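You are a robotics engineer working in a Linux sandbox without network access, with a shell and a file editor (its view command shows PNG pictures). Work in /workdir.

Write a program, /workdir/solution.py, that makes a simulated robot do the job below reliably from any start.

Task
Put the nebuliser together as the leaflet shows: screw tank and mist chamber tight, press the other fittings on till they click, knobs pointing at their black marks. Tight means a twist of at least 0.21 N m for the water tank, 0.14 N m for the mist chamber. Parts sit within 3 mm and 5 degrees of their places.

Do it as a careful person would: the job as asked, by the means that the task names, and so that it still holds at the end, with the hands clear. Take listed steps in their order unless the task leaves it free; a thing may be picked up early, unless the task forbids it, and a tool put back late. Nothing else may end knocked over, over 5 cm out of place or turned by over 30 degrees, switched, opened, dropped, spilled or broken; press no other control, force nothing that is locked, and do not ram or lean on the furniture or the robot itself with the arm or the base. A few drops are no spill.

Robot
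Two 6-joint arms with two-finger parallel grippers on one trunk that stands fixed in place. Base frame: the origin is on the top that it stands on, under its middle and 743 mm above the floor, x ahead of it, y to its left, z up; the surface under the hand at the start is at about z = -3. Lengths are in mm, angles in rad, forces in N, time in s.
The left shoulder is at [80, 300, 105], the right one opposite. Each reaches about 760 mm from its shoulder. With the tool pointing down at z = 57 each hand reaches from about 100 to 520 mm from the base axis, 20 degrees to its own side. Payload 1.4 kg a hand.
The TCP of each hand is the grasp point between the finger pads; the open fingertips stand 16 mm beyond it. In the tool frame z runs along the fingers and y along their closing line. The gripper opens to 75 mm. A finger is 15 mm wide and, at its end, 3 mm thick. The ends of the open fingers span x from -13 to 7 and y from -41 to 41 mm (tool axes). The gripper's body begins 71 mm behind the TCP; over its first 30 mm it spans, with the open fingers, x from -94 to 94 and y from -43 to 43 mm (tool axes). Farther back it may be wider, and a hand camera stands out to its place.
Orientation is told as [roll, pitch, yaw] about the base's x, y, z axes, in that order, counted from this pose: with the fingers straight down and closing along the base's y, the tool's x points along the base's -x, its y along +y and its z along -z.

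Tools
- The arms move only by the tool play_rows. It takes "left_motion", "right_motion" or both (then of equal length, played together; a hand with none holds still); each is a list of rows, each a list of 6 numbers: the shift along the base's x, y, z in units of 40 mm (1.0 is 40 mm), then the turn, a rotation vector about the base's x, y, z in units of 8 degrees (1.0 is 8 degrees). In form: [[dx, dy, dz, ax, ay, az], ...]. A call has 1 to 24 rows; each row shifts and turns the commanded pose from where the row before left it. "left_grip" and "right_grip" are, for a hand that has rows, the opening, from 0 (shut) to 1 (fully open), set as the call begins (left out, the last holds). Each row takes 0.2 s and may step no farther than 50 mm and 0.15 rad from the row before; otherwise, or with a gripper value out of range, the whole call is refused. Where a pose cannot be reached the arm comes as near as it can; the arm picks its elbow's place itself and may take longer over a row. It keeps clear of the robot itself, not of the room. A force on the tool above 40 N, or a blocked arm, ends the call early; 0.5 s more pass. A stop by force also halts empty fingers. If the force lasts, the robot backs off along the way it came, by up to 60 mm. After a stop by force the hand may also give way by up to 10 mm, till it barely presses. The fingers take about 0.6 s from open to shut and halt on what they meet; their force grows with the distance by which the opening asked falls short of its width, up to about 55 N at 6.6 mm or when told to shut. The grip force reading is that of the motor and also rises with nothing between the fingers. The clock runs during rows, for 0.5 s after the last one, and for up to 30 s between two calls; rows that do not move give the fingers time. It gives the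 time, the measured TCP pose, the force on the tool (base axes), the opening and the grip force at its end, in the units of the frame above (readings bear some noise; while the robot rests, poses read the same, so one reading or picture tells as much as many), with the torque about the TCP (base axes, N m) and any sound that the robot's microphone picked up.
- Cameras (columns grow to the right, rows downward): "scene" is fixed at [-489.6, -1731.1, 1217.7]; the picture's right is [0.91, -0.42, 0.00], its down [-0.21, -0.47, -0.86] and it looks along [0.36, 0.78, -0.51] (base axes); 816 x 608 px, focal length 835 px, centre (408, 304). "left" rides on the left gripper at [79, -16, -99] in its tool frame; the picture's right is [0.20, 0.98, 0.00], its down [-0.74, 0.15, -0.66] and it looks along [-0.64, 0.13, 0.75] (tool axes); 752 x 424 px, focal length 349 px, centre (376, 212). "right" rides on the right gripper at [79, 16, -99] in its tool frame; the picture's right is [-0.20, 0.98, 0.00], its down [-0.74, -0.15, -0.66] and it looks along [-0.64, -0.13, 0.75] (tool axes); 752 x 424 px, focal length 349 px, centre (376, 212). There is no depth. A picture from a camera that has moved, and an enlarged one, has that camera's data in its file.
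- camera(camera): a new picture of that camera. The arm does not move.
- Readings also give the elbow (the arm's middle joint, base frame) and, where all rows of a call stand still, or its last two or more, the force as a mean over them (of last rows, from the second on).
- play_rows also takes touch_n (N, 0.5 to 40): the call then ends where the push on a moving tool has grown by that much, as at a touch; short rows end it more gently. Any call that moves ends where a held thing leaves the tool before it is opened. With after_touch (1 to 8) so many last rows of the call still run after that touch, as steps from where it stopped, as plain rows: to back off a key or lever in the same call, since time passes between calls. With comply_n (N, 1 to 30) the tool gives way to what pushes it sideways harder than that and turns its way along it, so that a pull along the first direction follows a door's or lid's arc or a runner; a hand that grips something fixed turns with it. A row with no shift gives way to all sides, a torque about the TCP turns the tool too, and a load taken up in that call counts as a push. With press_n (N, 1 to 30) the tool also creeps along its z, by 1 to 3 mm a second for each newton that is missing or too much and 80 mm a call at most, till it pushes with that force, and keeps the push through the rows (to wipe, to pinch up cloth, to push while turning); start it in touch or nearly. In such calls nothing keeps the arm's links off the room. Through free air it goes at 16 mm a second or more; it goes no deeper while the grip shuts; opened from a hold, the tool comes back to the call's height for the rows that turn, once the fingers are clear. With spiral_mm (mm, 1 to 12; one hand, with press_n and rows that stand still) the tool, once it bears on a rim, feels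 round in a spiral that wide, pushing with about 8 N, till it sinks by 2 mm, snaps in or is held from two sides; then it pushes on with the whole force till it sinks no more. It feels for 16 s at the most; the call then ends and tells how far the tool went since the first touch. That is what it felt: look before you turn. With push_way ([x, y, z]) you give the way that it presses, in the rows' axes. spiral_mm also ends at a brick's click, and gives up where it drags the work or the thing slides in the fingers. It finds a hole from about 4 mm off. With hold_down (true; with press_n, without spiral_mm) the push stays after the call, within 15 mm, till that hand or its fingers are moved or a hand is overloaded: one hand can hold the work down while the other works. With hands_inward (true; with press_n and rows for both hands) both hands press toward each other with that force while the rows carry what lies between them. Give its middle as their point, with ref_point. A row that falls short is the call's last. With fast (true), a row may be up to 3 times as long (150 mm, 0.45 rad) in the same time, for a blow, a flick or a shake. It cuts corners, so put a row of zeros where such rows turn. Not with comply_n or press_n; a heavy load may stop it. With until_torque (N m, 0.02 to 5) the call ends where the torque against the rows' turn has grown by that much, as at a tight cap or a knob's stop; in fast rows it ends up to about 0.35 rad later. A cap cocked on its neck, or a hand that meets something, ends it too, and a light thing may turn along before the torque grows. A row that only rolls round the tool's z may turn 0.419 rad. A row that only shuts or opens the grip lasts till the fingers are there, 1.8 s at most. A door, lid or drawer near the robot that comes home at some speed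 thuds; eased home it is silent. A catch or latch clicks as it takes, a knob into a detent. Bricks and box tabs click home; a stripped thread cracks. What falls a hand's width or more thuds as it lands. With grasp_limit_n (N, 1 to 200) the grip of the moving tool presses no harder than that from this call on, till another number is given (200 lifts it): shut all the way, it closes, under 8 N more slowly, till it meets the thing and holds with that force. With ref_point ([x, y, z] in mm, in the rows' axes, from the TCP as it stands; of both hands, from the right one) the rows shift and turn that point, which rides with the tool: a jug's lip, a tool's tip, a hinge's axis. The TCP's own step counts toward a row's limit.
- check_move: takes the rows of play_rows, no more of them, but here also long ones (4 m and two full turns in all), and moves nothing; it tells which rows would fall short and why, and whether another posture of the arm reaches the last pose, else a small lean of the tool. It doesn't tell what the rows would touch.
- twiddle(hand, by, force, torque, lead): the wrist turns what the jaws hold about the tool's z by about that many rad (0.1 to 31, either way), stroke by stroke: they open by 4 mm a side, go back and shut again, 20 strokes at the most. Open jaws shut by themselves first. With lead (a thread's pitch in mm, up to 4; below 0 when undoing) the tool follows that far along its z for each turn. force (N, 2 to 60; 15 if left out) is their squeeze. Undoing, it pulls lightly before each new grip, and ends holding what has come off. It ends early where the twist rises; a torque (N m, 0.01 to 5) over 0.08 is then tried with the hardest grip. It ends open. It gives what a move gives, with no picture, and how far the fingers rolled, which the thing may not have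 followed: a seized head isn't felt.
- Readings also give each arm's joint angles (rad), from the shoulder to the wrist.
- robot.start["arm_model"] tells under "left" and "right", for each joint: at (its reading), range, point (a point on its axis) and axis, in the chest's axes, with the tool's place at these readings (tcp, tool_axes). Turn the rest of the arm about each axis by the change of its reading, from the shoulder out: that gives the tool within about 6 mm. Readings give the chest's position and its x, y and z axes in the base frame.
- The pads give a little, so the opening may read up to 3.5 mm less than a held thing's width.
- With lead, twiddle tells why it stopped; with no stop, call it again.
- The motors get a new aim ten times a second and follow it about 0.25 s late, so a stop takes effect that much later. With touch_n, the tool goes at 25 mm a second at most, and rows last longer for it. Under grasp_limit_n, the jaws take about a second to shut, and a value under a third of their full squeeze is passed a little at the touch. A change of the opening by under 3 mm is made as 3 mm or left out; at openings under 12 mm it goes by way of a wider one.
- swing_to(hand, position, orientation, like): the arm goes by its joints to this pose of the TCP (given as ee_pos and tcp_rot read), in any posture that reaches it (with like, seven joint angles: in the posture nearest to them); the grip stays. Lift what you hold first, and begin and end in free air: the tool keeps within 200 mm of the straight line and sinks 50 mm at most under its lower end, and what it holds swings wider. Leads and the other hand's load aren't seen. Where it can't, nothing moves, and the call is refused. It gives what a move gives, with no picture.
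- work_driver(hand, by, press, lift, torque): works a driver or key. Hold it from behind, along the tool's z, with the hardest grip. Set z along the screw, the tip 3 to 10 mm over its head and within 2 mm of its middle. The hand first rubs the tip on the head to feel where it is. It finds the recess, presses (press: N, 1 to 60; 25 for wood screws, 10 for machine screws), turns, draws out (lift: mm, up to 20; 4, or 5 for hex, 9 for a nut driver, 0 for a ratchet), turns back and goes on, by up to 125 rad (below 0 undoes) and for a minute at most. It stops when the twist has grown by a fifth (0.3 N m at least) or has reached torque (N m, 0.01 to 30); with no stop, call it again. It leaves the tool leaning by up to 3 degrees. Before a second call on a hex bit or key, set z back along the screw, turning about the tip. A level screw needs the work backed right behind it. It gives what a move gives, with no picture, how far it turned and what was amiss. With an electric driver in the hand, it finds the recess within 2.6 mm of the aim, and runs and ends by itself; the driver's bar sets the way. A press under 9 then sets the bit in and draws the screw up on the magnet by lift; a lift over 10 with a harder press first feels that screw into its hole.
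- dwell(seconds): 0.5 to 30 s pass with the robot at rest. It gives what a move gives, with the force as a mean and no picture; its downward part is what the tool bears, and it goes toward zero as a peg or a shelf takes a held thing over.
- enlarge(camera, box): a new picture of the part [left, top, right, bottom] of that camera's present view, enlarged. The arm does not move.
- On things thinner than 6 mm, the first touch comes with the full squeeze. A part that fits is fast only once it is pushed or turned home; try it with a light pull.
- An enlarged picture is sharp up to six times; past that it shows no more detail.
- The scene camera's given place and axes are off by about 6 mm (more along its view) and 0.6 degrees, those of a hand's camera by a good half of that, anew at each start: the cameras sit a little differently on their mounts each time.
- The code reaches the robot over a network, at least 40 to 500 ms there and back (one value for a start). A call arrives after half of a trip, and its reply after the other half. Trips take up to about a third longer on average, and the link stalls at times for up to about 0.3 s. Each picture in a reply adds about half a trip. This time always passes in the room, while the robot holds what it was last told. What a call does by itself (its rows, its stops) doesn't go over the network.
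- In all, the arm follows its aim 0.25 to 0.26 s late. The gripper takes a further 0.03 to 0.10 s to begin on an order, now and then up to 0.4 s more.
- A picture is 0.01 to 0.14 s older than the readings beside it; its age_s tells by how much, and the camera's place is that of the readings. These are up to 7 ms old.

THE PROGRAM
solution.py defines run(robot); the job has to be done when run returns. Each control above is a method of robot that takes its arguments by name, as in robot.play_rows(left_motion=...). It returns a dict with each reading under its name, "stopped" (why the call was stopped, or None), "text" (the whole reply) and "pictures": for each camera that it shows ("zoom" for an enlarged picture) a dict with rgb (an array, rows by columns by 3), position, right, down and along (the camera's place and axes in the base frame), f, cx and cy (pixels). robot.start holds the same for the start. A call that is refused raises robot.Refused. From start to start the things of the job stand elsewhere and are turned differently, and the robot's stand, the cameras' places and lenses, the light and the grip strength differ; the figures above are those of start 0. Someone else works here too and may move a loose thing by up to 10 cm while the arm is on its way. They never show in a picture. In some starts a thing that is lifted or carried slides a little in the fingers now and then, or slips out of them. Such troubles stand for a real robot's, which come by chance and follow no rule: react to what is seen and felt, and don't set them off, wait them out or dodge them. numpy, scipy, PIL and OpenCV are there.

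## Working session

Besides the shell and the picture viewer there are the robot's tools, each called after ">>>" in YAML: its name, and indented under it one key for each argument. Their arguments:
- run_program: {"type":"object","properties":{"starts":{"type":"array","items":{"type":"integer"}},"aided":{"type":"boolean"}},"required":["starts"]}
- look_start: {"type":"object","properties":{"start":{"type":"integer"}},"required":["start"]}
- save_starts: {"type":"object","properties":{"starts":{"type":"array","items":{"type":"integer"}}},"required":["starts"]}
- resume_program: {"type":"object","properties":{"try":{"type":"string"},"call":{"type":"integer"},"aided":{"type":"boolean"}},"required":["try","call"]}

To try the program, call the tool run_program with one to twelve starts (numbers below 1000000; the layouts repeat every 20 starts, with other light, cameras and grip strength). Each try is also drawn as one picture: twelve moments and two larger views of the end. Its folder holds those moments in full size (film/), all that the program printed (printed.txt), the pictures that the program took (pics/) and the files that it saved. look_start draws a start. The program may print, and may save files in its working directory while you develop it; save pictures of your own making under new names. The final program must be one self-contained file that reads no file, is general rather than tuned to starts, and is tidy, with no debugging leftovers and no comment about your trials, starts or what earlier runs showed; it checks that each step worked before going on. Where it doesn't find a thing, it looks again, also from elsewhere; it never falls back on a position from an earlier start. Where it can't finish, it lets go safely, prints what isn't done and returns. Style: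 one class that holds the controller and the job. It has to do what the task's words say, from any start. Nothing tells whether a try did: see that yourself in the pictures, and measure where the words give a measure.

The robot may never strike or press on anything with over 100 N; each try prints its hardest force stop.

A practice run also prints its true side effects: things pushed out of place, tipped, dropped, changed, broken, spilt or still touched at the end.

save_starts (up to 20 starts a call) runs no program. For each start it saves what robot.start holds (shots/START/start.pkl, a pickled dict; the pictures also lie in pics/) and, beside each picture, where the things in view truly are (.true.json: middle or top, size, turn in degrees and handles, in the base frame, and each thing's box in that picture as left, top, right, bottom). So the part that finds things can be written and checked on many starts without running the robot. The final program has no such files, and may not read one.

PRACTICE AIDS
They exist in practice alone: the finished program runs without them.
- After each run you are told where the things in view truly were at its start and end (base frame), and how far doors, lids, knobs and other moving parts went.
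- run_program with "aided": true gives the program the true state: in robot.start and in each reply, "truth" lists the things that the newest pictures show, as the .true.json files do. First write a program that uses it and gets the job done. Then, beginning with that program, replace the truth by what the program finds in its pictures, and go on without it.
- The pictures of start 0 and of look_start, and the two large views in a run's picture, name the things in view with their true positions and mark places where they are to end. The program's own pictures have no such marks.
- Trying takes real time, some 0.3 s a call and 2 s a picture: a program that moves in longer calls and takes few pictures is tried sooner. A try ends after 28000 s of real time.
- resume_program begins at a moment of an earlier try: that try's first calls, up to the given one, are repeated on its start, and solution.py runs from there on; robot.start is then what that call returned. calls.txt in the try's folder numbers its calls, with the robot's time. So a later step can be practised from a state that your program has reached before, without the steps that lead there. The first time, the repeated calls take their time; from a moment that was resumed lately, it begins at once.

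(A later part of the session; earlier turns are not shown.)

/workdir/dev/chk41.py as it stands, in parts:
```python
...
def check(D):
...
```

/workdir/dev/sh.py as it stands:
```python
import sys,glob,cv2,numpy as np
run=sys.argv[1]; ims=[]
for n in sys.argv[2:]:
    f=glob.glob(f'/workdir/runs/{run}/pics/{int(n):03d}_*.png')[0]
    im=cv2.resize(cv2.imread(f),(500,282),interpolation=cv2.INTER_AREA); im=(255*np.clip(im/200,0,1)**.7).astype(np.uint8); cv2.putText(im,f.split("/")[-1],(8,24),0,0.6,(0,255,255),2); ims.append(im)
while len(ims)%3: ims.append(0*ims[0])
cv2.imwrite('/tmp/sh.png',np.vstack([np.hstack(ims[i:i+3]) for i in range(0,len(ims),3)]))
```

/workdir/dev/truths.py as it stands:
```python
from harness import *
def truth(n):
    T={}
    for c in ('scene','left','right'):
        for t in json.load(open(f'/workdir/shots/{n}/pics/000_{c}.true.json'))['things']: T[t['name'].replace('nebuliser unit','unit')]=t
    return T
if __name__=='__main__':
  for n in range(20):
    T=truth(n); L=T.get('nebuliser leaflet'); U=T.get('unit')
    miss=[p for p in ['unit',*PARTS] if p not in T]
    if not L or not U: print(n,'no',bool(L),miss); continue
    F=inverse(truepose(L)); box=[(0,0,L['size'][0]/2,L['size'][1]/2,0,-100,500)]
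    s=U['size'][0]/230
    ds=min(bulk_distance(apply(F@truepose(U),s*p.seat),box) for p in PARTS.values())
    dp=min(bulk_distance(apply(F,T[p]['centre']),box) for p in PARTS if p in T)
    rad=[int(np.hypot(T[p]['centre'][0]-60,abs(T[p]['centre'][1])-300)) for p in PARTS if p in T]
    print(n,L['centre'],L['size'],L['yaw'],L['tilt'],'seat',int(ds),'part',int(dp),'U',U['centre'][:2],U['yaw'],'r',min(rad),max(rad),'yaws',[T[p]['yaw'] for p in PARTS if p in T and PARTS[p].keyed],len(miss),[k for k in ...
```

>>> run_program:
  starts: [130,131,132,133,134,135,136,137,138,139]
  aided: false

```text
start 130: the program ran to its end; ended at 1223 s after 592 calls; force stops 0; side effects: none; picture: runs/045_start130/film.png
truly, at the start (base frame, mm): nebuliser unit middle [263.0, 63.0, 25.0], turned 34.0 degrees; dose cup middle [225.0, 268.0, 14.0], turned -88.0 degrees; mist baffle middle [285.0, 332.0, 22.0], turned -88.0 degrees; water tank middle [344.0, 390.0, 16.0], turned -88.0 degrees; mist chamber middle [221.0, 391.0, 27.0], turned -88.0 degrees; pleated tube middle [348.0, 272.0, 17.0], turned -88.0 degrees; mouthpiece middle [362.0, -154.0, 11.0], turned -88.0 degrees; filter cover middle [249.0, -153.0, 11.0], turned -88.0 degrees; battery pack middle [375.0, -277.0, 20.0], turned -68.0 degrees; timer knob middle [231.0, -297.0, 3.0], turned -63.0 degrees; mist knob middle [303.0, -293.0, 3.0], turned -123.0 degrees; chamber tray middle [285.0, 327.0, -2.0], turned -88.0 degrees; controls tray middle [303.0, -223.0, -3.0], turned -88.0 degrees; nebuliser leaflet middle [534.0, 69.0, 123.0], turned -89.0 degrees
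truly, at the end (base frame, mm): nebuliser unit middle [262.0, 63.0, 25.0], turned 34.0 degrees; dose cup middle [208.0, 27.0, 78.0], turned 178.0 degrees; mist baffle middle [208.0, 28.0, 89.0], turned 178.0 degrees; water tank middle [208.0, 26.0, 63.0], turned -148.0 degrees; mist chamber middle [208.0, 26.0, 108.0], turned -99.0 degrees; pleated tube middle [208.0, 26.0, 148.0], turned -152.0 degrees; mouthpiece middle [214.0, 17.0, 174.0], turned 34.0 degrees; filter cover middle [255.0, 95.0, 58.0], turned -69.0 degrees; battery pack middle [310.0, 132.0, 68.0], turned 34.0 degrees; timer knob middle [292.0, 41.0, 51.0], turned 34.0 degrees; mist knob middle [346.0, 78.0, 51.0], turned 34.0 degrees; chamber tray middle [285.0, 327.0, -2.0], turned -88.0 degrees; controls tray middle [303.0, -223.0, -3.0], turned -88.0 degrees; nebuliser leaflet middle [534.0, 69.0, 123.0], turned -89.0 degrees

start 131: the program ran to its end; ended at 1445 s after 724 calls; force stops 0; side effects: none; picture: runs/045_start131/film.png
truly, at the start (base frame, mm): nebuliser unit middle [351.0, 107.0, 24.0], turned 68.0 degrees; dose cup middle [352.0, 365.0, 13.0], turned -101.0 degrees; mist baffle middle [419.0, 410.0, 21.0], turned -101.0 degrees; air filter middle [217.0, -161.0, 8.0], turned -100.0 degrees; water tank middle [485.0, 451.0, 15.0], turned -101.0 degrees; mist chamber middle [374.0, 477.0, 25.0], turned -101.0 degrees; pleated tube middle [465.0, 343.0, 16.0], turned -101.0 degrees; mouthpiece middle [350.0, -117.0, 10.0], turned -100.0 degrees; filter cover middle [239.0, -92.0, 10.0], turned -100.0 degrees; battery pack middle [336.0, -241.0, 19.0], turned -80.0 degrees; timer knob middle [192.0, -230.0, 3.0], turned -75.0 degrees; mist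 knob middle [263.0, -241.0, 3.0], turned -135.0 degrees; chamber tray middle [418.0, 406.0, -1.0], turned -101.0 degrees; controls tray middle [277.0, -172.0, -3.0], turned -100.0 degrees; nebuliser leaflet middle [579.0, 37.0, 124.0], turned -104.0 degrees
truly, at the end (base frame, mm): nebuliser unit middle [350.0, 107.0, 24.0], turned 67.0 degrees; dose cup middle [326.0, 51.0, 73.0], turned -169.0 degrees; mist baffle middle [326.0, 52.0, 83.0], turned -169.0 degrees; water tank middle [326.0, 51.0, 59.0], turned -173.0 degrees; mist chamber middle [326.0, 51.0, 100.0], turned 54.0 degrees; pleated tube middle [326.0, 51.0, 138.0], turned -153.0 degrees; mouthpiece middle [336.0, 47.0, 162.0], turned 66.0 degrees; filter cover middle [328.0, 129.0, 54.0], turned -116.0 degrees; battery pack middle [352.0, 185.0, 63.0], turned 66.0 degrees; timer knob middle [384.0, 105.0, 48.0], turned 67.0 degrees; mist knob middle [408.0, 161.0, 48.0], turned 67.0 degrees; controls tray middle [277.0, -172.0, -3.0], turned -100.0 degrees; chamber tray middle [418.0, 406.0, -1.0], turned -101.0 degrees; nebuliser leaflet middle [579.0, 37.0, 124.0], turned -104.0 degrees
battery pack: the right arm was stopped (stopped in row 7 (right hand): the held thing left the tool; the commanded pose is now the measured one)

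start 132: the program ran to its end; ended at 1184 s after 612 calls; force stops 0; side effects: none; picture: runs/045_start132/film.png
truly, at the start (base frame, mm): nebuliser unit middle [307.0, 53.0, 29.0], turned -20.0 degrees; dose cup middle [320.0, 289.0, 17.0], turned -99.0 degrees; mist baffle middle [392.0, 342.0, 26.0], turned -99.0 degrees; water tank middle [464.0, 389.0, 19.0], turned -99.0 degrees; mist chamber middle [340.0, 414.0, 31.0], turned -99.0 degrees; pleated tube middle [445.0, 270.0, 21.0], turned -99.0 degrees; mouthpiece middle [372.0, -154.0, 14.0], turned -99.0 degrees; filter cover middle [269.0, -132.0, 14.0], turned -99.0 degrees; battery pack middle [362.0, -269.0, 23.0], turned -79.0 degrees; timer knob middle [227.0, -263.0, 7.0], turned -74.0 degrees; mist knob middle [294.0, -271.0, 7.0], turned -134.0 degrees; chamber tray middle [392.0, 337.0, 2.0], turned -99.0 degrees; controls tray middle [306.0, -207.0, 0.0], turned -99.0 degrees; nebuliser leaflet middle [592.0, 41.0, 126.0], turned -97.0 degrees
truly, at the end (base frame, mm): nebuliser unit middle [307.0, 53.0, 29.0], turned -20.0 degrees; dose cup middle [243.0, 77.0, 83.0], turned -156.0 degrees; mist baffle middle [244.0, 77.0, 95.0], turned -154.0 degrees; water tank middle [243.0, 76.0, 68.0], turned -105.0 degrees; mist chamber middle [243.0, 76.0, 114.0], turned -29.0 degrees; pleated tube middle [243.0, 76.0, 155.0], turned -140.0 degrees; mouthpiece middle [239.0, 66.0, 182.0], turned -20.0 degrees; filter cover middle [329.0, 79.0, 63.0], turned -66.0 degrees; battery pack middle [393.0, 56.0, 72.0], turned -20.0 degrees; timer knob middle [306.0, 15.0, 56.0], turned -19.0 degrees; controls tray middle [306.0, -207.0, 0.0], turned -99.0 degrees;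 chamber tray middle [392.0, 337.0, 2.0], turned -99.0 degrees

start 133: the program ran to its end; ended at 1235 s after 594 calls; force stops 0; side effects: none; picture: runs/045_start133/film.png
truly, at the start (base frame, mm): nebuliser unit middle [330.0, 126.0, 27.0], turned 45.0 degrees; dose cup middle [327.0, 365.0, 17.0], turned -112.0 degrees; mist baffle middle [401.0, 396.0, 25.0], turned -112.0 degrees; air filter middle [234.0, -158.0, 12.0], turned -102.0 degrees; water tank middle [472.0, 422.0, 19.0], turned -112.0 degrees; mist chamber middle [370.0, 469.0, 29.0], turned -112.0 degrees; pleated tube middle [431.0, 322.0, 20.0], turned -112.0 degrees; mouthpiece middle [357.0, -120.0, 15.0], turned -102.0 degrees; filter cover middle [256.0, -95.0, 14.0], turned -102.0 degrees; battery pack middle [342.0, -233.0, 23.0], turned -82.0 degrees; timer knob middle [209.0, -221.0, 8.0], turned -77.0 degrees; mist knob middle [275.0, -232.0, 8.0], turned -137.0 degrees; chamber tray middle [399.0, 391.0, 3.0], turned -112.0 degrees; controls tray middle [289.0, -169.0, 2.0], turned -102.0 degrees; nebuliser leaflet middle [581.0, 56.0, 128.0], turned -101.0 degrees
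truly, at the end (base frame, mm): nebuliser unit middle [328.0, 126.0, 27.0], turned 43.0 degrees; dose cup middle [284.0, 85.0, 76.0], turned -177.0 degrees; mist baffle middle [283.0, 86.0, 86.0], turned -167.0 degrees; water tank middle [284.0, 85.0, 63.0], turned -116.0 degrees; mist chamber middle [284.0, 85.0, 103.0], turned 84.0 degrees; pleated tube middle [284.0, 85.0, 140.0], turned -159.0 degrees; mouthpiece middle [291.0, 78.0, 164.0], turned 45.0 degrees; filter cover middle [317.0, 154.0, 58.0], turned -6.0 degrees; battery pack middle [360.0, 196.0, 66.0], turned 43.0 degrees; timer knob middle [358.0, 111.0, 52.0], turned 44.0 degrees; mist knob middle [402.0, 152.0, 52.0], turned 44.0 degrees; controls tray middle [289.0, -169.0, 2.0], turned -102.0 degrees; chamber tray middle [399.0, 392.0, 3.0], turned -112.0 degrees; nebuliser leaflet middle [581.0, 56.0, 128.0], turned -101.0 degrees

start 134: the program ran to its end; ended at 1458 s after 669 calls; force stops 0; side effects: none; picture: runs/045_start134/film.png
truly, at the start (base frame, mm): nebuliser unit middle [271.0, 37.0, 30.0], turned 172.0 degrees; dose cup middle [206.0, 258.0, 19.0], turned -79.0 degrees; mist baffle middle [252.0, 328.0, 27.0], turned -79.0 degrees; air filter middle [294.0, -262.0, 14.0], turned -80.0 degrees; water tank middle [299.0, 393.0, 21.0], turned -79.0 degrees; mist chamber middle [182.0, 374.0, 32.0], turned -79.0 degrees; pleated tube middle [321.0, 282.0, 22.0], turned -79.0 degrees; mouthpiece middle [408.0, -172.0, 16.0], turned -80.0 degrees; filter cover middle [292.0, -187.0, 16.0], turned -80.0 degrees; battery pack middle [439.0, -297.0, 25.0], turned -60.0 degrees; timer knob middle [294.0, -338.0, 9.0], turned -55.0 degrees; mist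 knob middle [368.0, -323.0, 9.0], turned -115.0 degrees; controls tray middle [357.0, -251.0, 3.0], turned -80.0 degrees; chamber tray middle [253.0, 323.0, 4.0], turned -79.0 degrees; nebuliser leaflet middle [546.0, 61.0, 129.0], turned -80.0 degrees
truly, at the end (base frame, mm): nebuliser unit middle [191.0, 58.0, 30.0], turned 172.0 degrees; dose cup middle [254.0, 49.0, 80.0], turned -156.0 degrees; mist baffle middle [254.0, 50.0, 91.0], turned -172.0 degrees; water tank middle [254.0, 49.0, 66.0], turned -159.0 degrees; mist chamber middle [254.0, 49.0, 109.0], turned -23.0 degrees; pleated tube middle [254.0, 49.0, 148.0], turned -139.0 degrees; mouthpiece middle [255.0, 60.0, 173.0], turned 173.0 degrees; filter cover middle [176.0, 30.0, 61.0], turned -88.0 degrees; battery pack middle [113.0, 39.0, 70.0], turned 172.0 degrees; timer knob middle [184.0, 92.0, 55.0], turned 172.0 degrees; mist knob middle [122.0, 101.0, 55.0], turned 173.0 degrees; chamber tray middle [253.0, 323.0, 4.0], turned -79.0 degrees; controls tray middle [357.0, -251.0, 3.0], turned -80.0 degrees; nebuliser leaflet middle [546.0, 61.0, 129.0], turned -80.0 degrees

start 135: the program ran to its end; ended at 1164 s after 581 calls; force stops 0; side effects: none; picture: runs/045_start135/film.png
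truly, at the start (base frame, mm): nebuliser unit middle [298.0, 93.0, 26.0], turned 161.0 degrees; dose cup middle [345.0, 335.0, 15.0], turned -96.0 degrees; mist baffle middle [407.0, 384.0, 23.0], turned -96.0 degrees; air filter middle [216.0, -176.0, 11.0], turned -103.0 degrees; water tank middle [468.0, 429.0, 17.0], turned -96.0 degrees; mist chamber middle [358.0, 446.0, 27.0], turned -96.0 degrees; pleated tube middle [456.0, 323.0, 19.0], turned -96.0 degrees; mouthpiece middle [350.0, -138.0, 13.0], turned -103.0 degrees; filter cover middle [242.0, -109.0, 13.0], turned -103.0 degrees; battery pack middle [332.0, -260.0, 21.0], turned -83.0 degrees; timer knob middle [188.0, -244.0, 6.0], turned -78.0 degrees; mist knob middle [259.0, -257.0, 6.0], turned -138.0 degrees; chamber tray middle [406.0, 380.0, 1.0], turned -96.0 degrees; controls tray middle [276.0, -190.0, 0.0], turned -103.0 degrees; nebuliser leaflet middle [571.0, 25.0, 127.0], turned -103.0 degrees
truly, at the end (base frame, mm): nebuliser unit middle [299.0, 96.0, 26.0], turned 159.0 degrees; dose cup middle [355.0, 75.0, 73.0], turned -140.0 degrees; mist baffle middle [355.0, 75.0, 83.0], turned -146.0 degrees; water tank middle [354.0, 75.0, 60.0], turned 149.0 degrees; mist chamber middle [354.0, 75.0, 100.0], turned 75.0 degrees; pleated tube middle [354.0, 75.0, 137.0], turned -133.0 degrees; mouthpiece middle [358.0, 84.0, 160.0], turned 158.0 degrees; filter cover middle [279.0, 74.0, 55.0], turned -48.0 degrees; battery pack middle [223.0, 95.0, 64.0], turned 160.0 degrees; timer knob middle [300.0, 129.0, 49.0], turned 159.0 degrees; mist knob middle [244.0, 150.0, 49.0], turned 159.0 degrees; chamber tray middle [406.0, 380.0, 1.0], turned -96.0 degrees; controls tray middle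 [276.0, -190.0, 0.0], turned -103.0 degrees; nebuliser leaflet middle [571.0, 25.0, 127.0], turned -103.0 degrees

start 136: the program ran to its end; ended at 1328 s after 671 calls; force stops 0; side effects: none; picture: runs/045_start136/film.png
truly, at the start (base frame, mm): nebuliser unit middle [317.0, 2.0, 28.0], turned 169.0 degrees; dose cup middle [305.0, 222.0, 18.0], turned -99.0 degrees; mist baffle middle [371.0, 269.0, 25.0], turned -99.0 degrees; air filter middle [236.0, -286.0, 13.0], turned -96.0 degrees; water tank middle [437.0, 312.0, 20.0], turned -99.0 degrees; mist chamber middle [324.0, 336.0, 30.0], turned -99.0 degrees; pleated tube middle [419.0, 203.0, 21.0], turned -99.0 degrees; mouthpiece middle [366.0, -233.0, 15.0], turned -96.0 degrees; battery pack middle [361.0, -357.0, 24.0], turned -76.0 degrees; timer knob middle [216.0, -356.0, 8.0], turned -71.0 degrees; mist knob middle [288.0, -362.0, 8.0], turned -131.0 degrees; chamber tray middle [370.0, 265.0, 3.0], turned -99.0 degrees; controls tray middle [298.0, -293.0, 2.0], turned -96.0 degrees; nebuliser leaflet middle [575.0, -20.0, 128.0], turned -98.0 degrees
truly, at the end (base frame, mm): nebuliser unit middle [326.0, 11.0, 28.0], turned 161.0 degrees; dose cup middle [383.0, -9.0, 78.0], turned -148.0 degrees; mist baffle middle [383.0, -8.0, 88.0], turned -149.0 degrees; water tank middle [384.0, -9.0, 64.0], turned -114.0 degrees; mist chamber middle [384.0, -9.0, 106.0], turned 99.0 degrees; pleated tube middle [384.0, -9.0, 144.0], turned -125.0 degrees; mouthpiece middle [387.0, 1.0, 168.0], turned 162.0 degrees; filter cover middle [305.0, -13.0, 59.0], turned -85.0 degrees; battery pack middle [247.0, 7.0, 68.0], turned 162.0 degrees; timer knob middle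 [325.0, 45.0, 53.0], turned 162.0 degrees; mist knob middle [267.0, 65.0, 53.0], turned 162.0 degrees; controls tray middle [298.0, -293.0, 2.0], turned -96.0 degrees; chamber tray middle [370.0, 265.0, 3.0], turned -99.0 degrees

start 137: the program ran to its end; ended at 1226 s after 639 calls; force stops 0; side effects: none; picture: runs/045_start137/film.png
truly, at the start (base frame, mm): nebuliser unit middle [257.0, 3.0, 31.0], turned -167.0 degrees; dose cup middle [234.0, 207.0, 21.0], turned -78.0 degrees; mist baffle middle [277.0, 275.0, 28.0], turned -78.0 degrees; air filter middle [354.0, -285.0, 16.0], turned -73.0 degrees; water tank middle [321.0, 338.0, 23.0], turned -78.0 degrees; mist chamber middle [209.0, 319.0, 33.0], turned -78.0 degrees; pleated tube middle [345.0, 232.0, 24.0], turned -78.0 degrees; mouthpiece middle [446.0, -190.0, 18.0], turned -73.0 degrees; filter cover middle [343.0, -217.0, 18.0], turned -73.0 degrees; battery pack middle [488.0, -299.0, 26.0], turned -53.0 degrees; timer knob middle [363.0, -353.0, 11.0], turned -48.0 degrees; mist knob middle [427.0, -331.0, 11.0], turned -108.0 degrees; controls tray middle [410.0, -267.0, 5.0], turned -73.0 degrees; chamber tray middle [278.0, 271.0, 6.0], turned -78.0 degrees; nebuliser leaflet middle [542.0, 141.0, 131.0], turned -77.0 degrees
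truly, at the end (base frame, mm): nebuliser unit middle [257.0, 5.0, 31.0], turned -167.0 degrees; dose cup middle [316.0, 18.0, 80.0], turned -132.0 degrees; mist baffle middle [315.0, 18.0, 90.0], turned -147.0 degrees; water tank middle [317.0, 18.0, 67.0], turned 176.0 degrees; mist chamber middle [317.0, 18.0, 108.0], turned -24.0 degrees; pleated tube middle [317.0, 18.0, 145.0], turned -120.0 degrees; mouthpiece middle [314.0, 28.0, 169.0], turned -167.0 degrees; filter cover middle [252.0, -26.0, 62.0], turned -52.0 degrees; battery pack middle [193.0, -39.0, 70.0], turned -167.0 degrees; timer knob middle [239.0, 33.0, 55.0], turned -168.0 degrees; mist knob middle [180.0, 20.0, 55.0], turned -169.0 degrees; chamber tray middle [278.0, 271.0, 6.0], turned -78.0 degrees; controls tray middle [410.0, -267.0, 5.0], turned -73.0 degrees; nebuliser leaflet middle [542.0, 141.0, 131.0], turned -77.0 degrees

start 138: the program ran to its end; ended at 1500 s after 704 calls; force stops 0; side effects: none; picture: runs/045_start138/film.png
truly, at the start (base frame, mm): nebuliser unit middle [261.0, -18.0, 26.0], turned 38.0 degrees; dose cup middle [218.0, 240.0, 16.0], turned -76.0 degrees; mist baffle middle [260.0, 309.0, 23.0], turned -76.0 degrees; air filter middle [318.0, -264.0, 11.0], turned -78.0 degrees; water tank middle [303.0, 373.0, 17.0], turned -76.0 degrees; mist chamber middle [192.0, 351.0, 28.0], turned -76.0 degrees; pleated tube middle [329.0, 267.0, 19.0], turned -76.0 degrees; mouthpiece middle [420.0, -178.0, 13.0], turned -78.0 degrees; filter cover middle [314.0, -195.0, 13.0], turned -78.0 degrees; battery pack middle [452.0, -292.0, 21.0], turned -58.0 degrees; timer knob middle [321.0, -334.0, 6.0], turned -53.0 degrees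; mist knob middle [387.0, -318.0, 6.0], turned -113.0 degrees; controls tray middle [376.0, -252.0, 0.0], turned -78.0 degrees; chamber tray middle [261.0, 304.0, 1.0], turned -76.0 degrees; nebuliser leaflet middle [548.0, 97.0, 126.0], turned -76.0 degrees
truly, at the end (base frame, mm): nebuliser unit middle [260.0, -19.0, 26.0], turned 38.0 degrees; dose cup middle [212.0, -56.0, 75.0], turned -167.0 degrees; mist baffle middle [212.0, -56.0, 85.0], turned 177.0 degrees; water tank middle [212.0, -56.0, 61.0], turned 154.0 degrees; mist chamber middle [212.0, -56.0, 102.0], turned -100.0 degrees; pleated tube middle [212.0, -56.0, 140.0], turned -151.0 degrees; mouthpiece middle [218.0, -64.0, 164.0], turned 38.0 degrees; filter cover middle [251.0, 11.0, 57.0], turned -49.0 degrees; battery pack middle [299.0, 48.0, 65.0], turned 38.0 degrees; timer knob middle [288.0, -37.0, 50.0], turned 39.0 degrees; mist knob middle [336.0, 0.0, 50.0], turned 40.0 degrees; chamber tray middle [261.0, 305.0, 1.0], turned -76.0 degrees; controls tray middle [376.0, -252.0, 0.0], turned -78.0 degrees; nebuliser leaflet middle [548.0, 97.0, 126.0], turned -76.0 degrees

start 139: the program ran to its end; ended at 1335 s after 651 calls; force stops 0; side effects: none; picture: runs/045_start139/film.png
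truly, at the start (base frame, mm): nebuliser unit middle [277.0, -107.0, 24.0], turned 49.0 degrees; dose cup middle [214.0, 127.0, 14.0], turned -78.0 degrees; mist baffle middle [260.0, 197.0, 21.0], turned -78.0 degrees; air filter middle [326.0, -384.0, 9.0], turned -77.0 degrees; water tank middle [307.0, 262.0, 16.0], turned -78.0 degrees; mist chamber middle [190.0, 243.0, 26.0], turned -78.0 degrees; pleated tube middle [329.0, 151.0, 17.0], turned -78.0 degrees; mouthpiece middle [428.0, -295.0, 11.0], turned -77.0 degrees; filter cover middle [321.0, -314.0, 11.0], turned -77.0 degrees; battery pack middle [463.0, -409.0, 20.0], turned -57.0 degrees; timer knob middle [330.0, -455.0, 4.0], turned -52.0 degrees; mist knob middle [398.0, -437.0, 4.0], turned -112.0 degrees; controls tray middle [385.0, -371.0, -2.0], turned -77.0 degrees; chamber tray middle [261.0, 192.0, -1.0], turned -78.0 degrees; nebuliser leaflet middle [557.0, -50.0, 124.0], turned -77.0 degrees
truly, at the end (base frame, mm): nebuliser unit middle [194.0, -106.0, 24.0], turned 46.0 degrees; dose cup middle [149.0, -151.0, 75.0], turned -123.0 degrees; mist baffle middle [149.0, -152.0, 86.0], turned -157.0 degrees; water tank middle [150.0, -151.0, 61.0], turned -150.0 degrees; mist chamber middle [150.0, -151.0, 104.0], turned -11.0 degrees; pleated tube middle [150.0, -151.0, 142.0], turned -130.0 degrees; mouthpiece middle [157.0, -158.0, 167.0], turned 46.0 degrees; filter cover middle [181.0, -77.0, 56.0], turned -16.0 degrees; battery pack middle [225.0, -32.0, 65.0], turned 45.0 degrees; timer knob middle [226.0, -121.0, 50.0], turned 46.0 degrees; mist knob middle [270.0, -76.0, 50.0], turned 45.0 degrees; chamber tray middle [261.0, 192.0, -1.0], turned -78.0 degrees; controls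 tray middle [385.0, -371.0, -2.0], turned -77.0 degrees
```

```bash
cd /workdir
cat > dev/chk45.py <<'E'
from chk41 import check
check({130:"262 63 25 34|cup 208 27 78|baffle 208 28 89|tank 208 26 63|chamber 208 26 108|tube 208 26 148|mouthpiece 214 17 174 34|cover 255 95 58|battery 310 132 68 34|timer 292 41 51 34|mist_knob 346 78 51 34",
131:"350 107 24 67|cup 326 51 73|baffle 326 52 83|tank 326 51 59|chamber 326 51 100|tube 326 51 138|mouthpiece 336 47 162 66|cover 328 129 54|battery 352 185 63 66|timer 384 105 48 67|mist_knob 408 161 48 67",
132:"307 53 29 -20|cup 243 77 83|baffle 244 77 95|tank 243 76 68|chamber 243 76 114|tube 243 76 155|mouthpiece 239 66 182 -20|cover 329 79 63|battery 393 56 72 -20|timer 306 15 56 -19",
133:"328 126 27 43|cup 284 85 76|baffle 283 86 86|tank 284 85 63|chamber 284 85 103|tube 284 85 140|mouthpiece 291 78 164 45|cover 317 154 58|battery 360 196 66 43|timer 358 111 52 44|mist_knob 402 152 52 44",
134:"191 58 30 172|cup 254 49 80|baffle 254 50 91|tank 254 49 66|chamber 254 49 109|tube 254 49 148|mouthpiece 255 60 173 173|cover 176 30 61|battery 113 39 70 172|timer 184 92 55 172|mist_knob 122 101 55 173",
135:"299 96 26 159|cup 355 75 73|baffle 355 75 83|tank 354 75 60|chamber 354 75 100|tube 354 75 137|mouthpiece 358 84 160 158|cover 279 74 55|battery 223 95 64 160|timer 300 129 49 159|mist_knob 244 150 49 159",
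136:"326 11 28 161|cup 383 -9 78|baffle 383 -8 88|tank 384 -9 64|chamber 384 -9 106|tube 384 -9 144|mouthpiece 387 1 168 162|cover 305 -13 59|battery 247 7 68 162|timer 325 45 53 162|mist_knob 267 65 53 162",
137:"257 5 31 -167|cup 316 18 80|baffle 315 18 90|tank 317 18 67|chamber 317 18 108|tube 317 18 145|mouthpiece 314 28 169 -167|cover 252 -26 62|battery 193 -39 70 -167|timer 239 33 55 -168|mist_knob 180 20 55 -169",
138:"260 -19 26 38|cup 212 -56 75|baffle 212 -56 85|tank 212 -56 61|chamber 212 -56 102|tube 212 -56 140|mouthpiece 218 -64 164 38|cover 251 11 57|battery 299 48 65 38|timer 288 -37 50 39|mist_knob 336 0 50 40",
139:"194 -106 24 46|cup 149 -151 75|baffle 149 -152 86|tank 150 -151 61|chamber 150 -151 104|tube 150 -151 142|mouthpiece 157 -158 167 46|cover 181 -77 56|battery 225 -32 65 45|timer 226 -121 50 46|mist_knob 270 -76 50 45"})
E
cd dev; OMP_NUM_THREADS=1 python chk45.py; cd ..; for s in runs/045_*; do echo $s: $(cat $s/printed.txt | cut -c1-200); done
ls runs/045_start132/pics/*.png | tail -22 | xargs -n1 basename | tr '\n' ' '
python - <<'E'
import glob,cv2,numpy as np
def tile(f,t,crop=True):
    im=cv2.imread(f); im=im[40:380,70:520].copy() if crop else cv2.resize(im,(600,340))
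    im=(255*np.clip(im/200,0,1)**.8).astype(np.uint8); cv2.putText(im,f'{t} '+f.split('/')[-1],(8,24),0,0.7,(0,255,255),2); return im
r1=np.hstack([tile(f,s) for s in (134,139) for f in sorted(glob.glob(f'runs/045_start{s}/film/*.png'))[:2]])
fs=[f for f in sorted(glob.glob('runs/045_start132/pics/*.png')) if 'zoom' not in f][-2:]+[sorted(glob.glob('runs/045_start132/film/*.png'))[-1]]
r2=np.hstack([tile(f,132,False) for f in fs])
cv2.imwrite('/tmp/ends.png',np.vstack([r1,r2]))
E
```

```text
130 worst mm 1.8 (mist baffle) worst deg 0
131 worst mm 1.4 (mouthpiece) worst deg 1.0
132 worst mm 1.3 (mouthpiece) worst deg 1.0
133 worst mm 1.6 (mist baffle) worst deg 2.0
134 worst mm 1.0 (mist baffle) worst deg 1.0
135 worst mm 1.4 (mouthpiece) worst deg 1.0
136 worst mm 1.6 (mist baffle) worst deg 1.0
137 worst mm 1.6 (mist chamber) worst deg 2.0
138 worst mm 1.0 (filter cover) worst deg 2.0
139 worst mm 1.9 (mist baffle) worst deg 1.0
runs/045_start130:
runs/045_start131: battery pack: the right arm was stopped (stopped in row 7 (right hand): the held thing left the tool; the commanded pose is now the measured one)
runs/045_start132:
runs/045_start133:
runs/045_start134:
runs/045_start135:
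runs/045_start136:
runs/045_start137:
runs/045_start138:
runs/045_start139:
532_zoom.png 541_zoom.png 543_zoom.png 553_zoom.png 557_zoom.png 558_right.png 567_zoom.png 576_zoom.png 585_zoom.png 595_zoom.png 606_zoom.png 608_zoom.png 616_zoom.png 618_zoom.png 619_left.png 629_zoom.png 640_zoom.png 642_zoom.png 648_zoom.png 650_zoom.png 651_right.png 659_zoom.png 
```

View /tmp/ends.png

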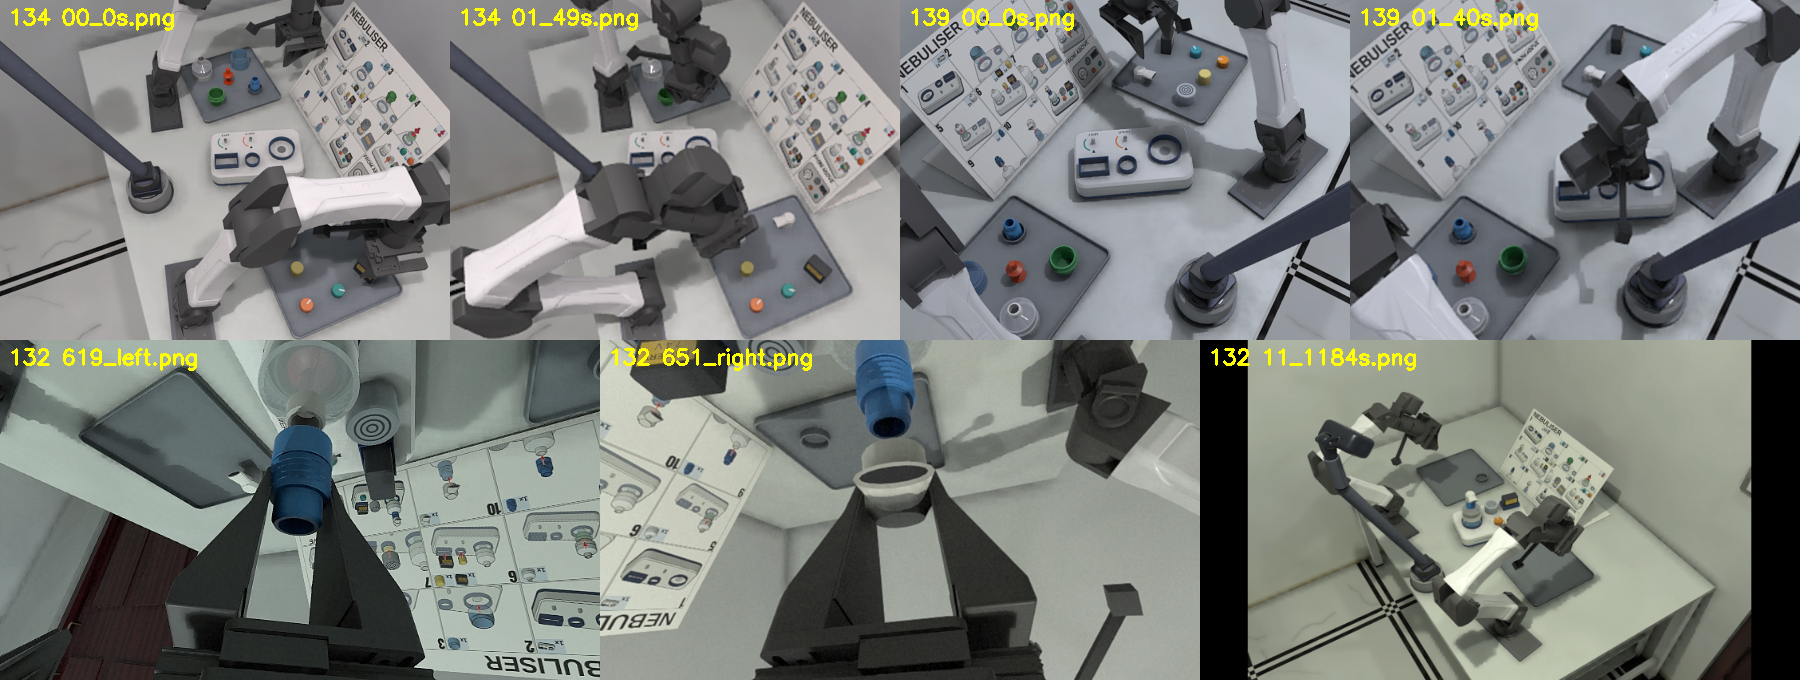

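```bash
cd /workdir; ls runs/045_start132/film; python - <<'E'
import glob,cv2,numpy as np
R='runs/045_start132/'
def g(im): return (255*np.clip(im/200,0,1)**.8).astype(np.uint8)
a=[g(cv2.resize(cv2.imread(f)[150:270,220:380],(600,450),interpolation=cv2.INTER_CUBIC)) for f in sorted(glob.glob(R+'film/*.png'))[-3:]]
b=[g(cv2.resize(cv2.imread(glob.glob(R+f'pics/{n}_*.png')[0]),(600,340))) for n in (558,585,595)]
cv2.imwrite('/tmp/ends.png',np.vstack([np.hstack(a),np.hstack(b)]))
E
cmp solution.py old/solution_044.py && cmp solution.py runs/045_start132/solution.py && echo identical; grep -nE "open\(|pickle|truth|import os|TODO|print\(" solution.py
```

```text
00_0s.png
01_40s.png
02_87s.png
03_131s.png
04_189s.png
05_270s.png
06_420s.png
07_584s.png
08_721s.png
09_845s.png
10_1042s.png
11_1184s.png
identical
1671:                print(f"{name}: {setback}")
1683:            print(f"Stopped: {setback}. Not fitted: {', '.join(to_do)}.")
```

View /tmp/ends.png

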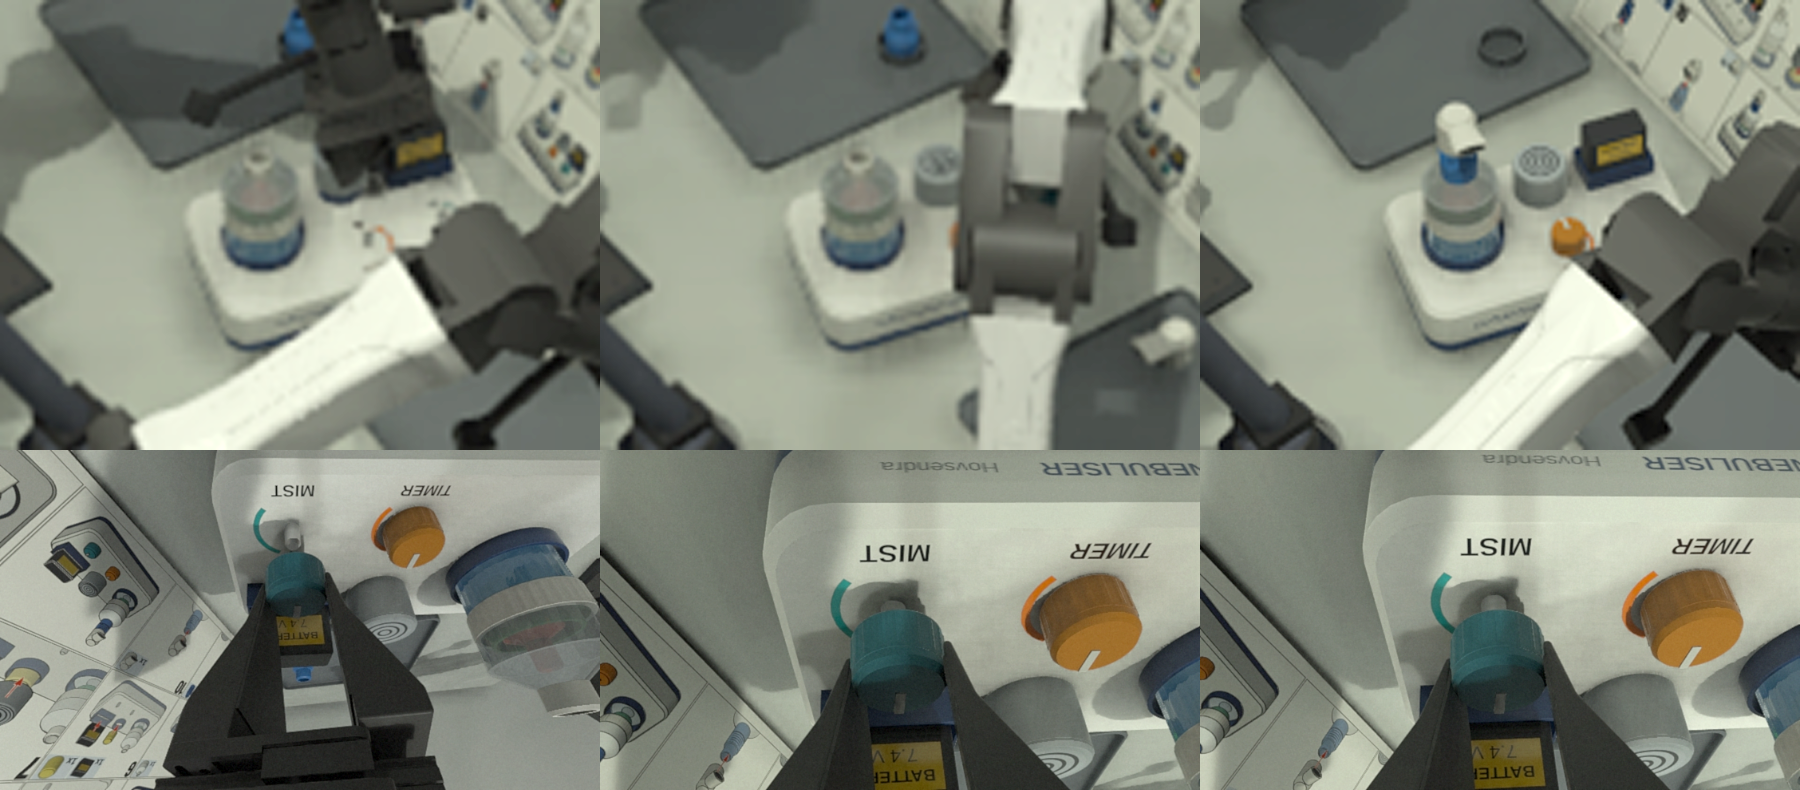

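```bash
cd /workdir; python dev/sh.py 045_start132 595 606 608
```

```text
(no output)
```

View /tmp/sh.png

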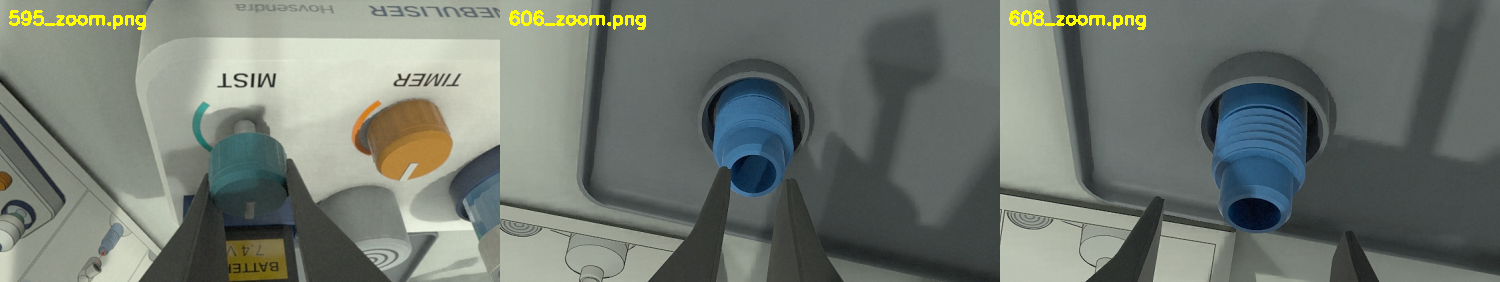

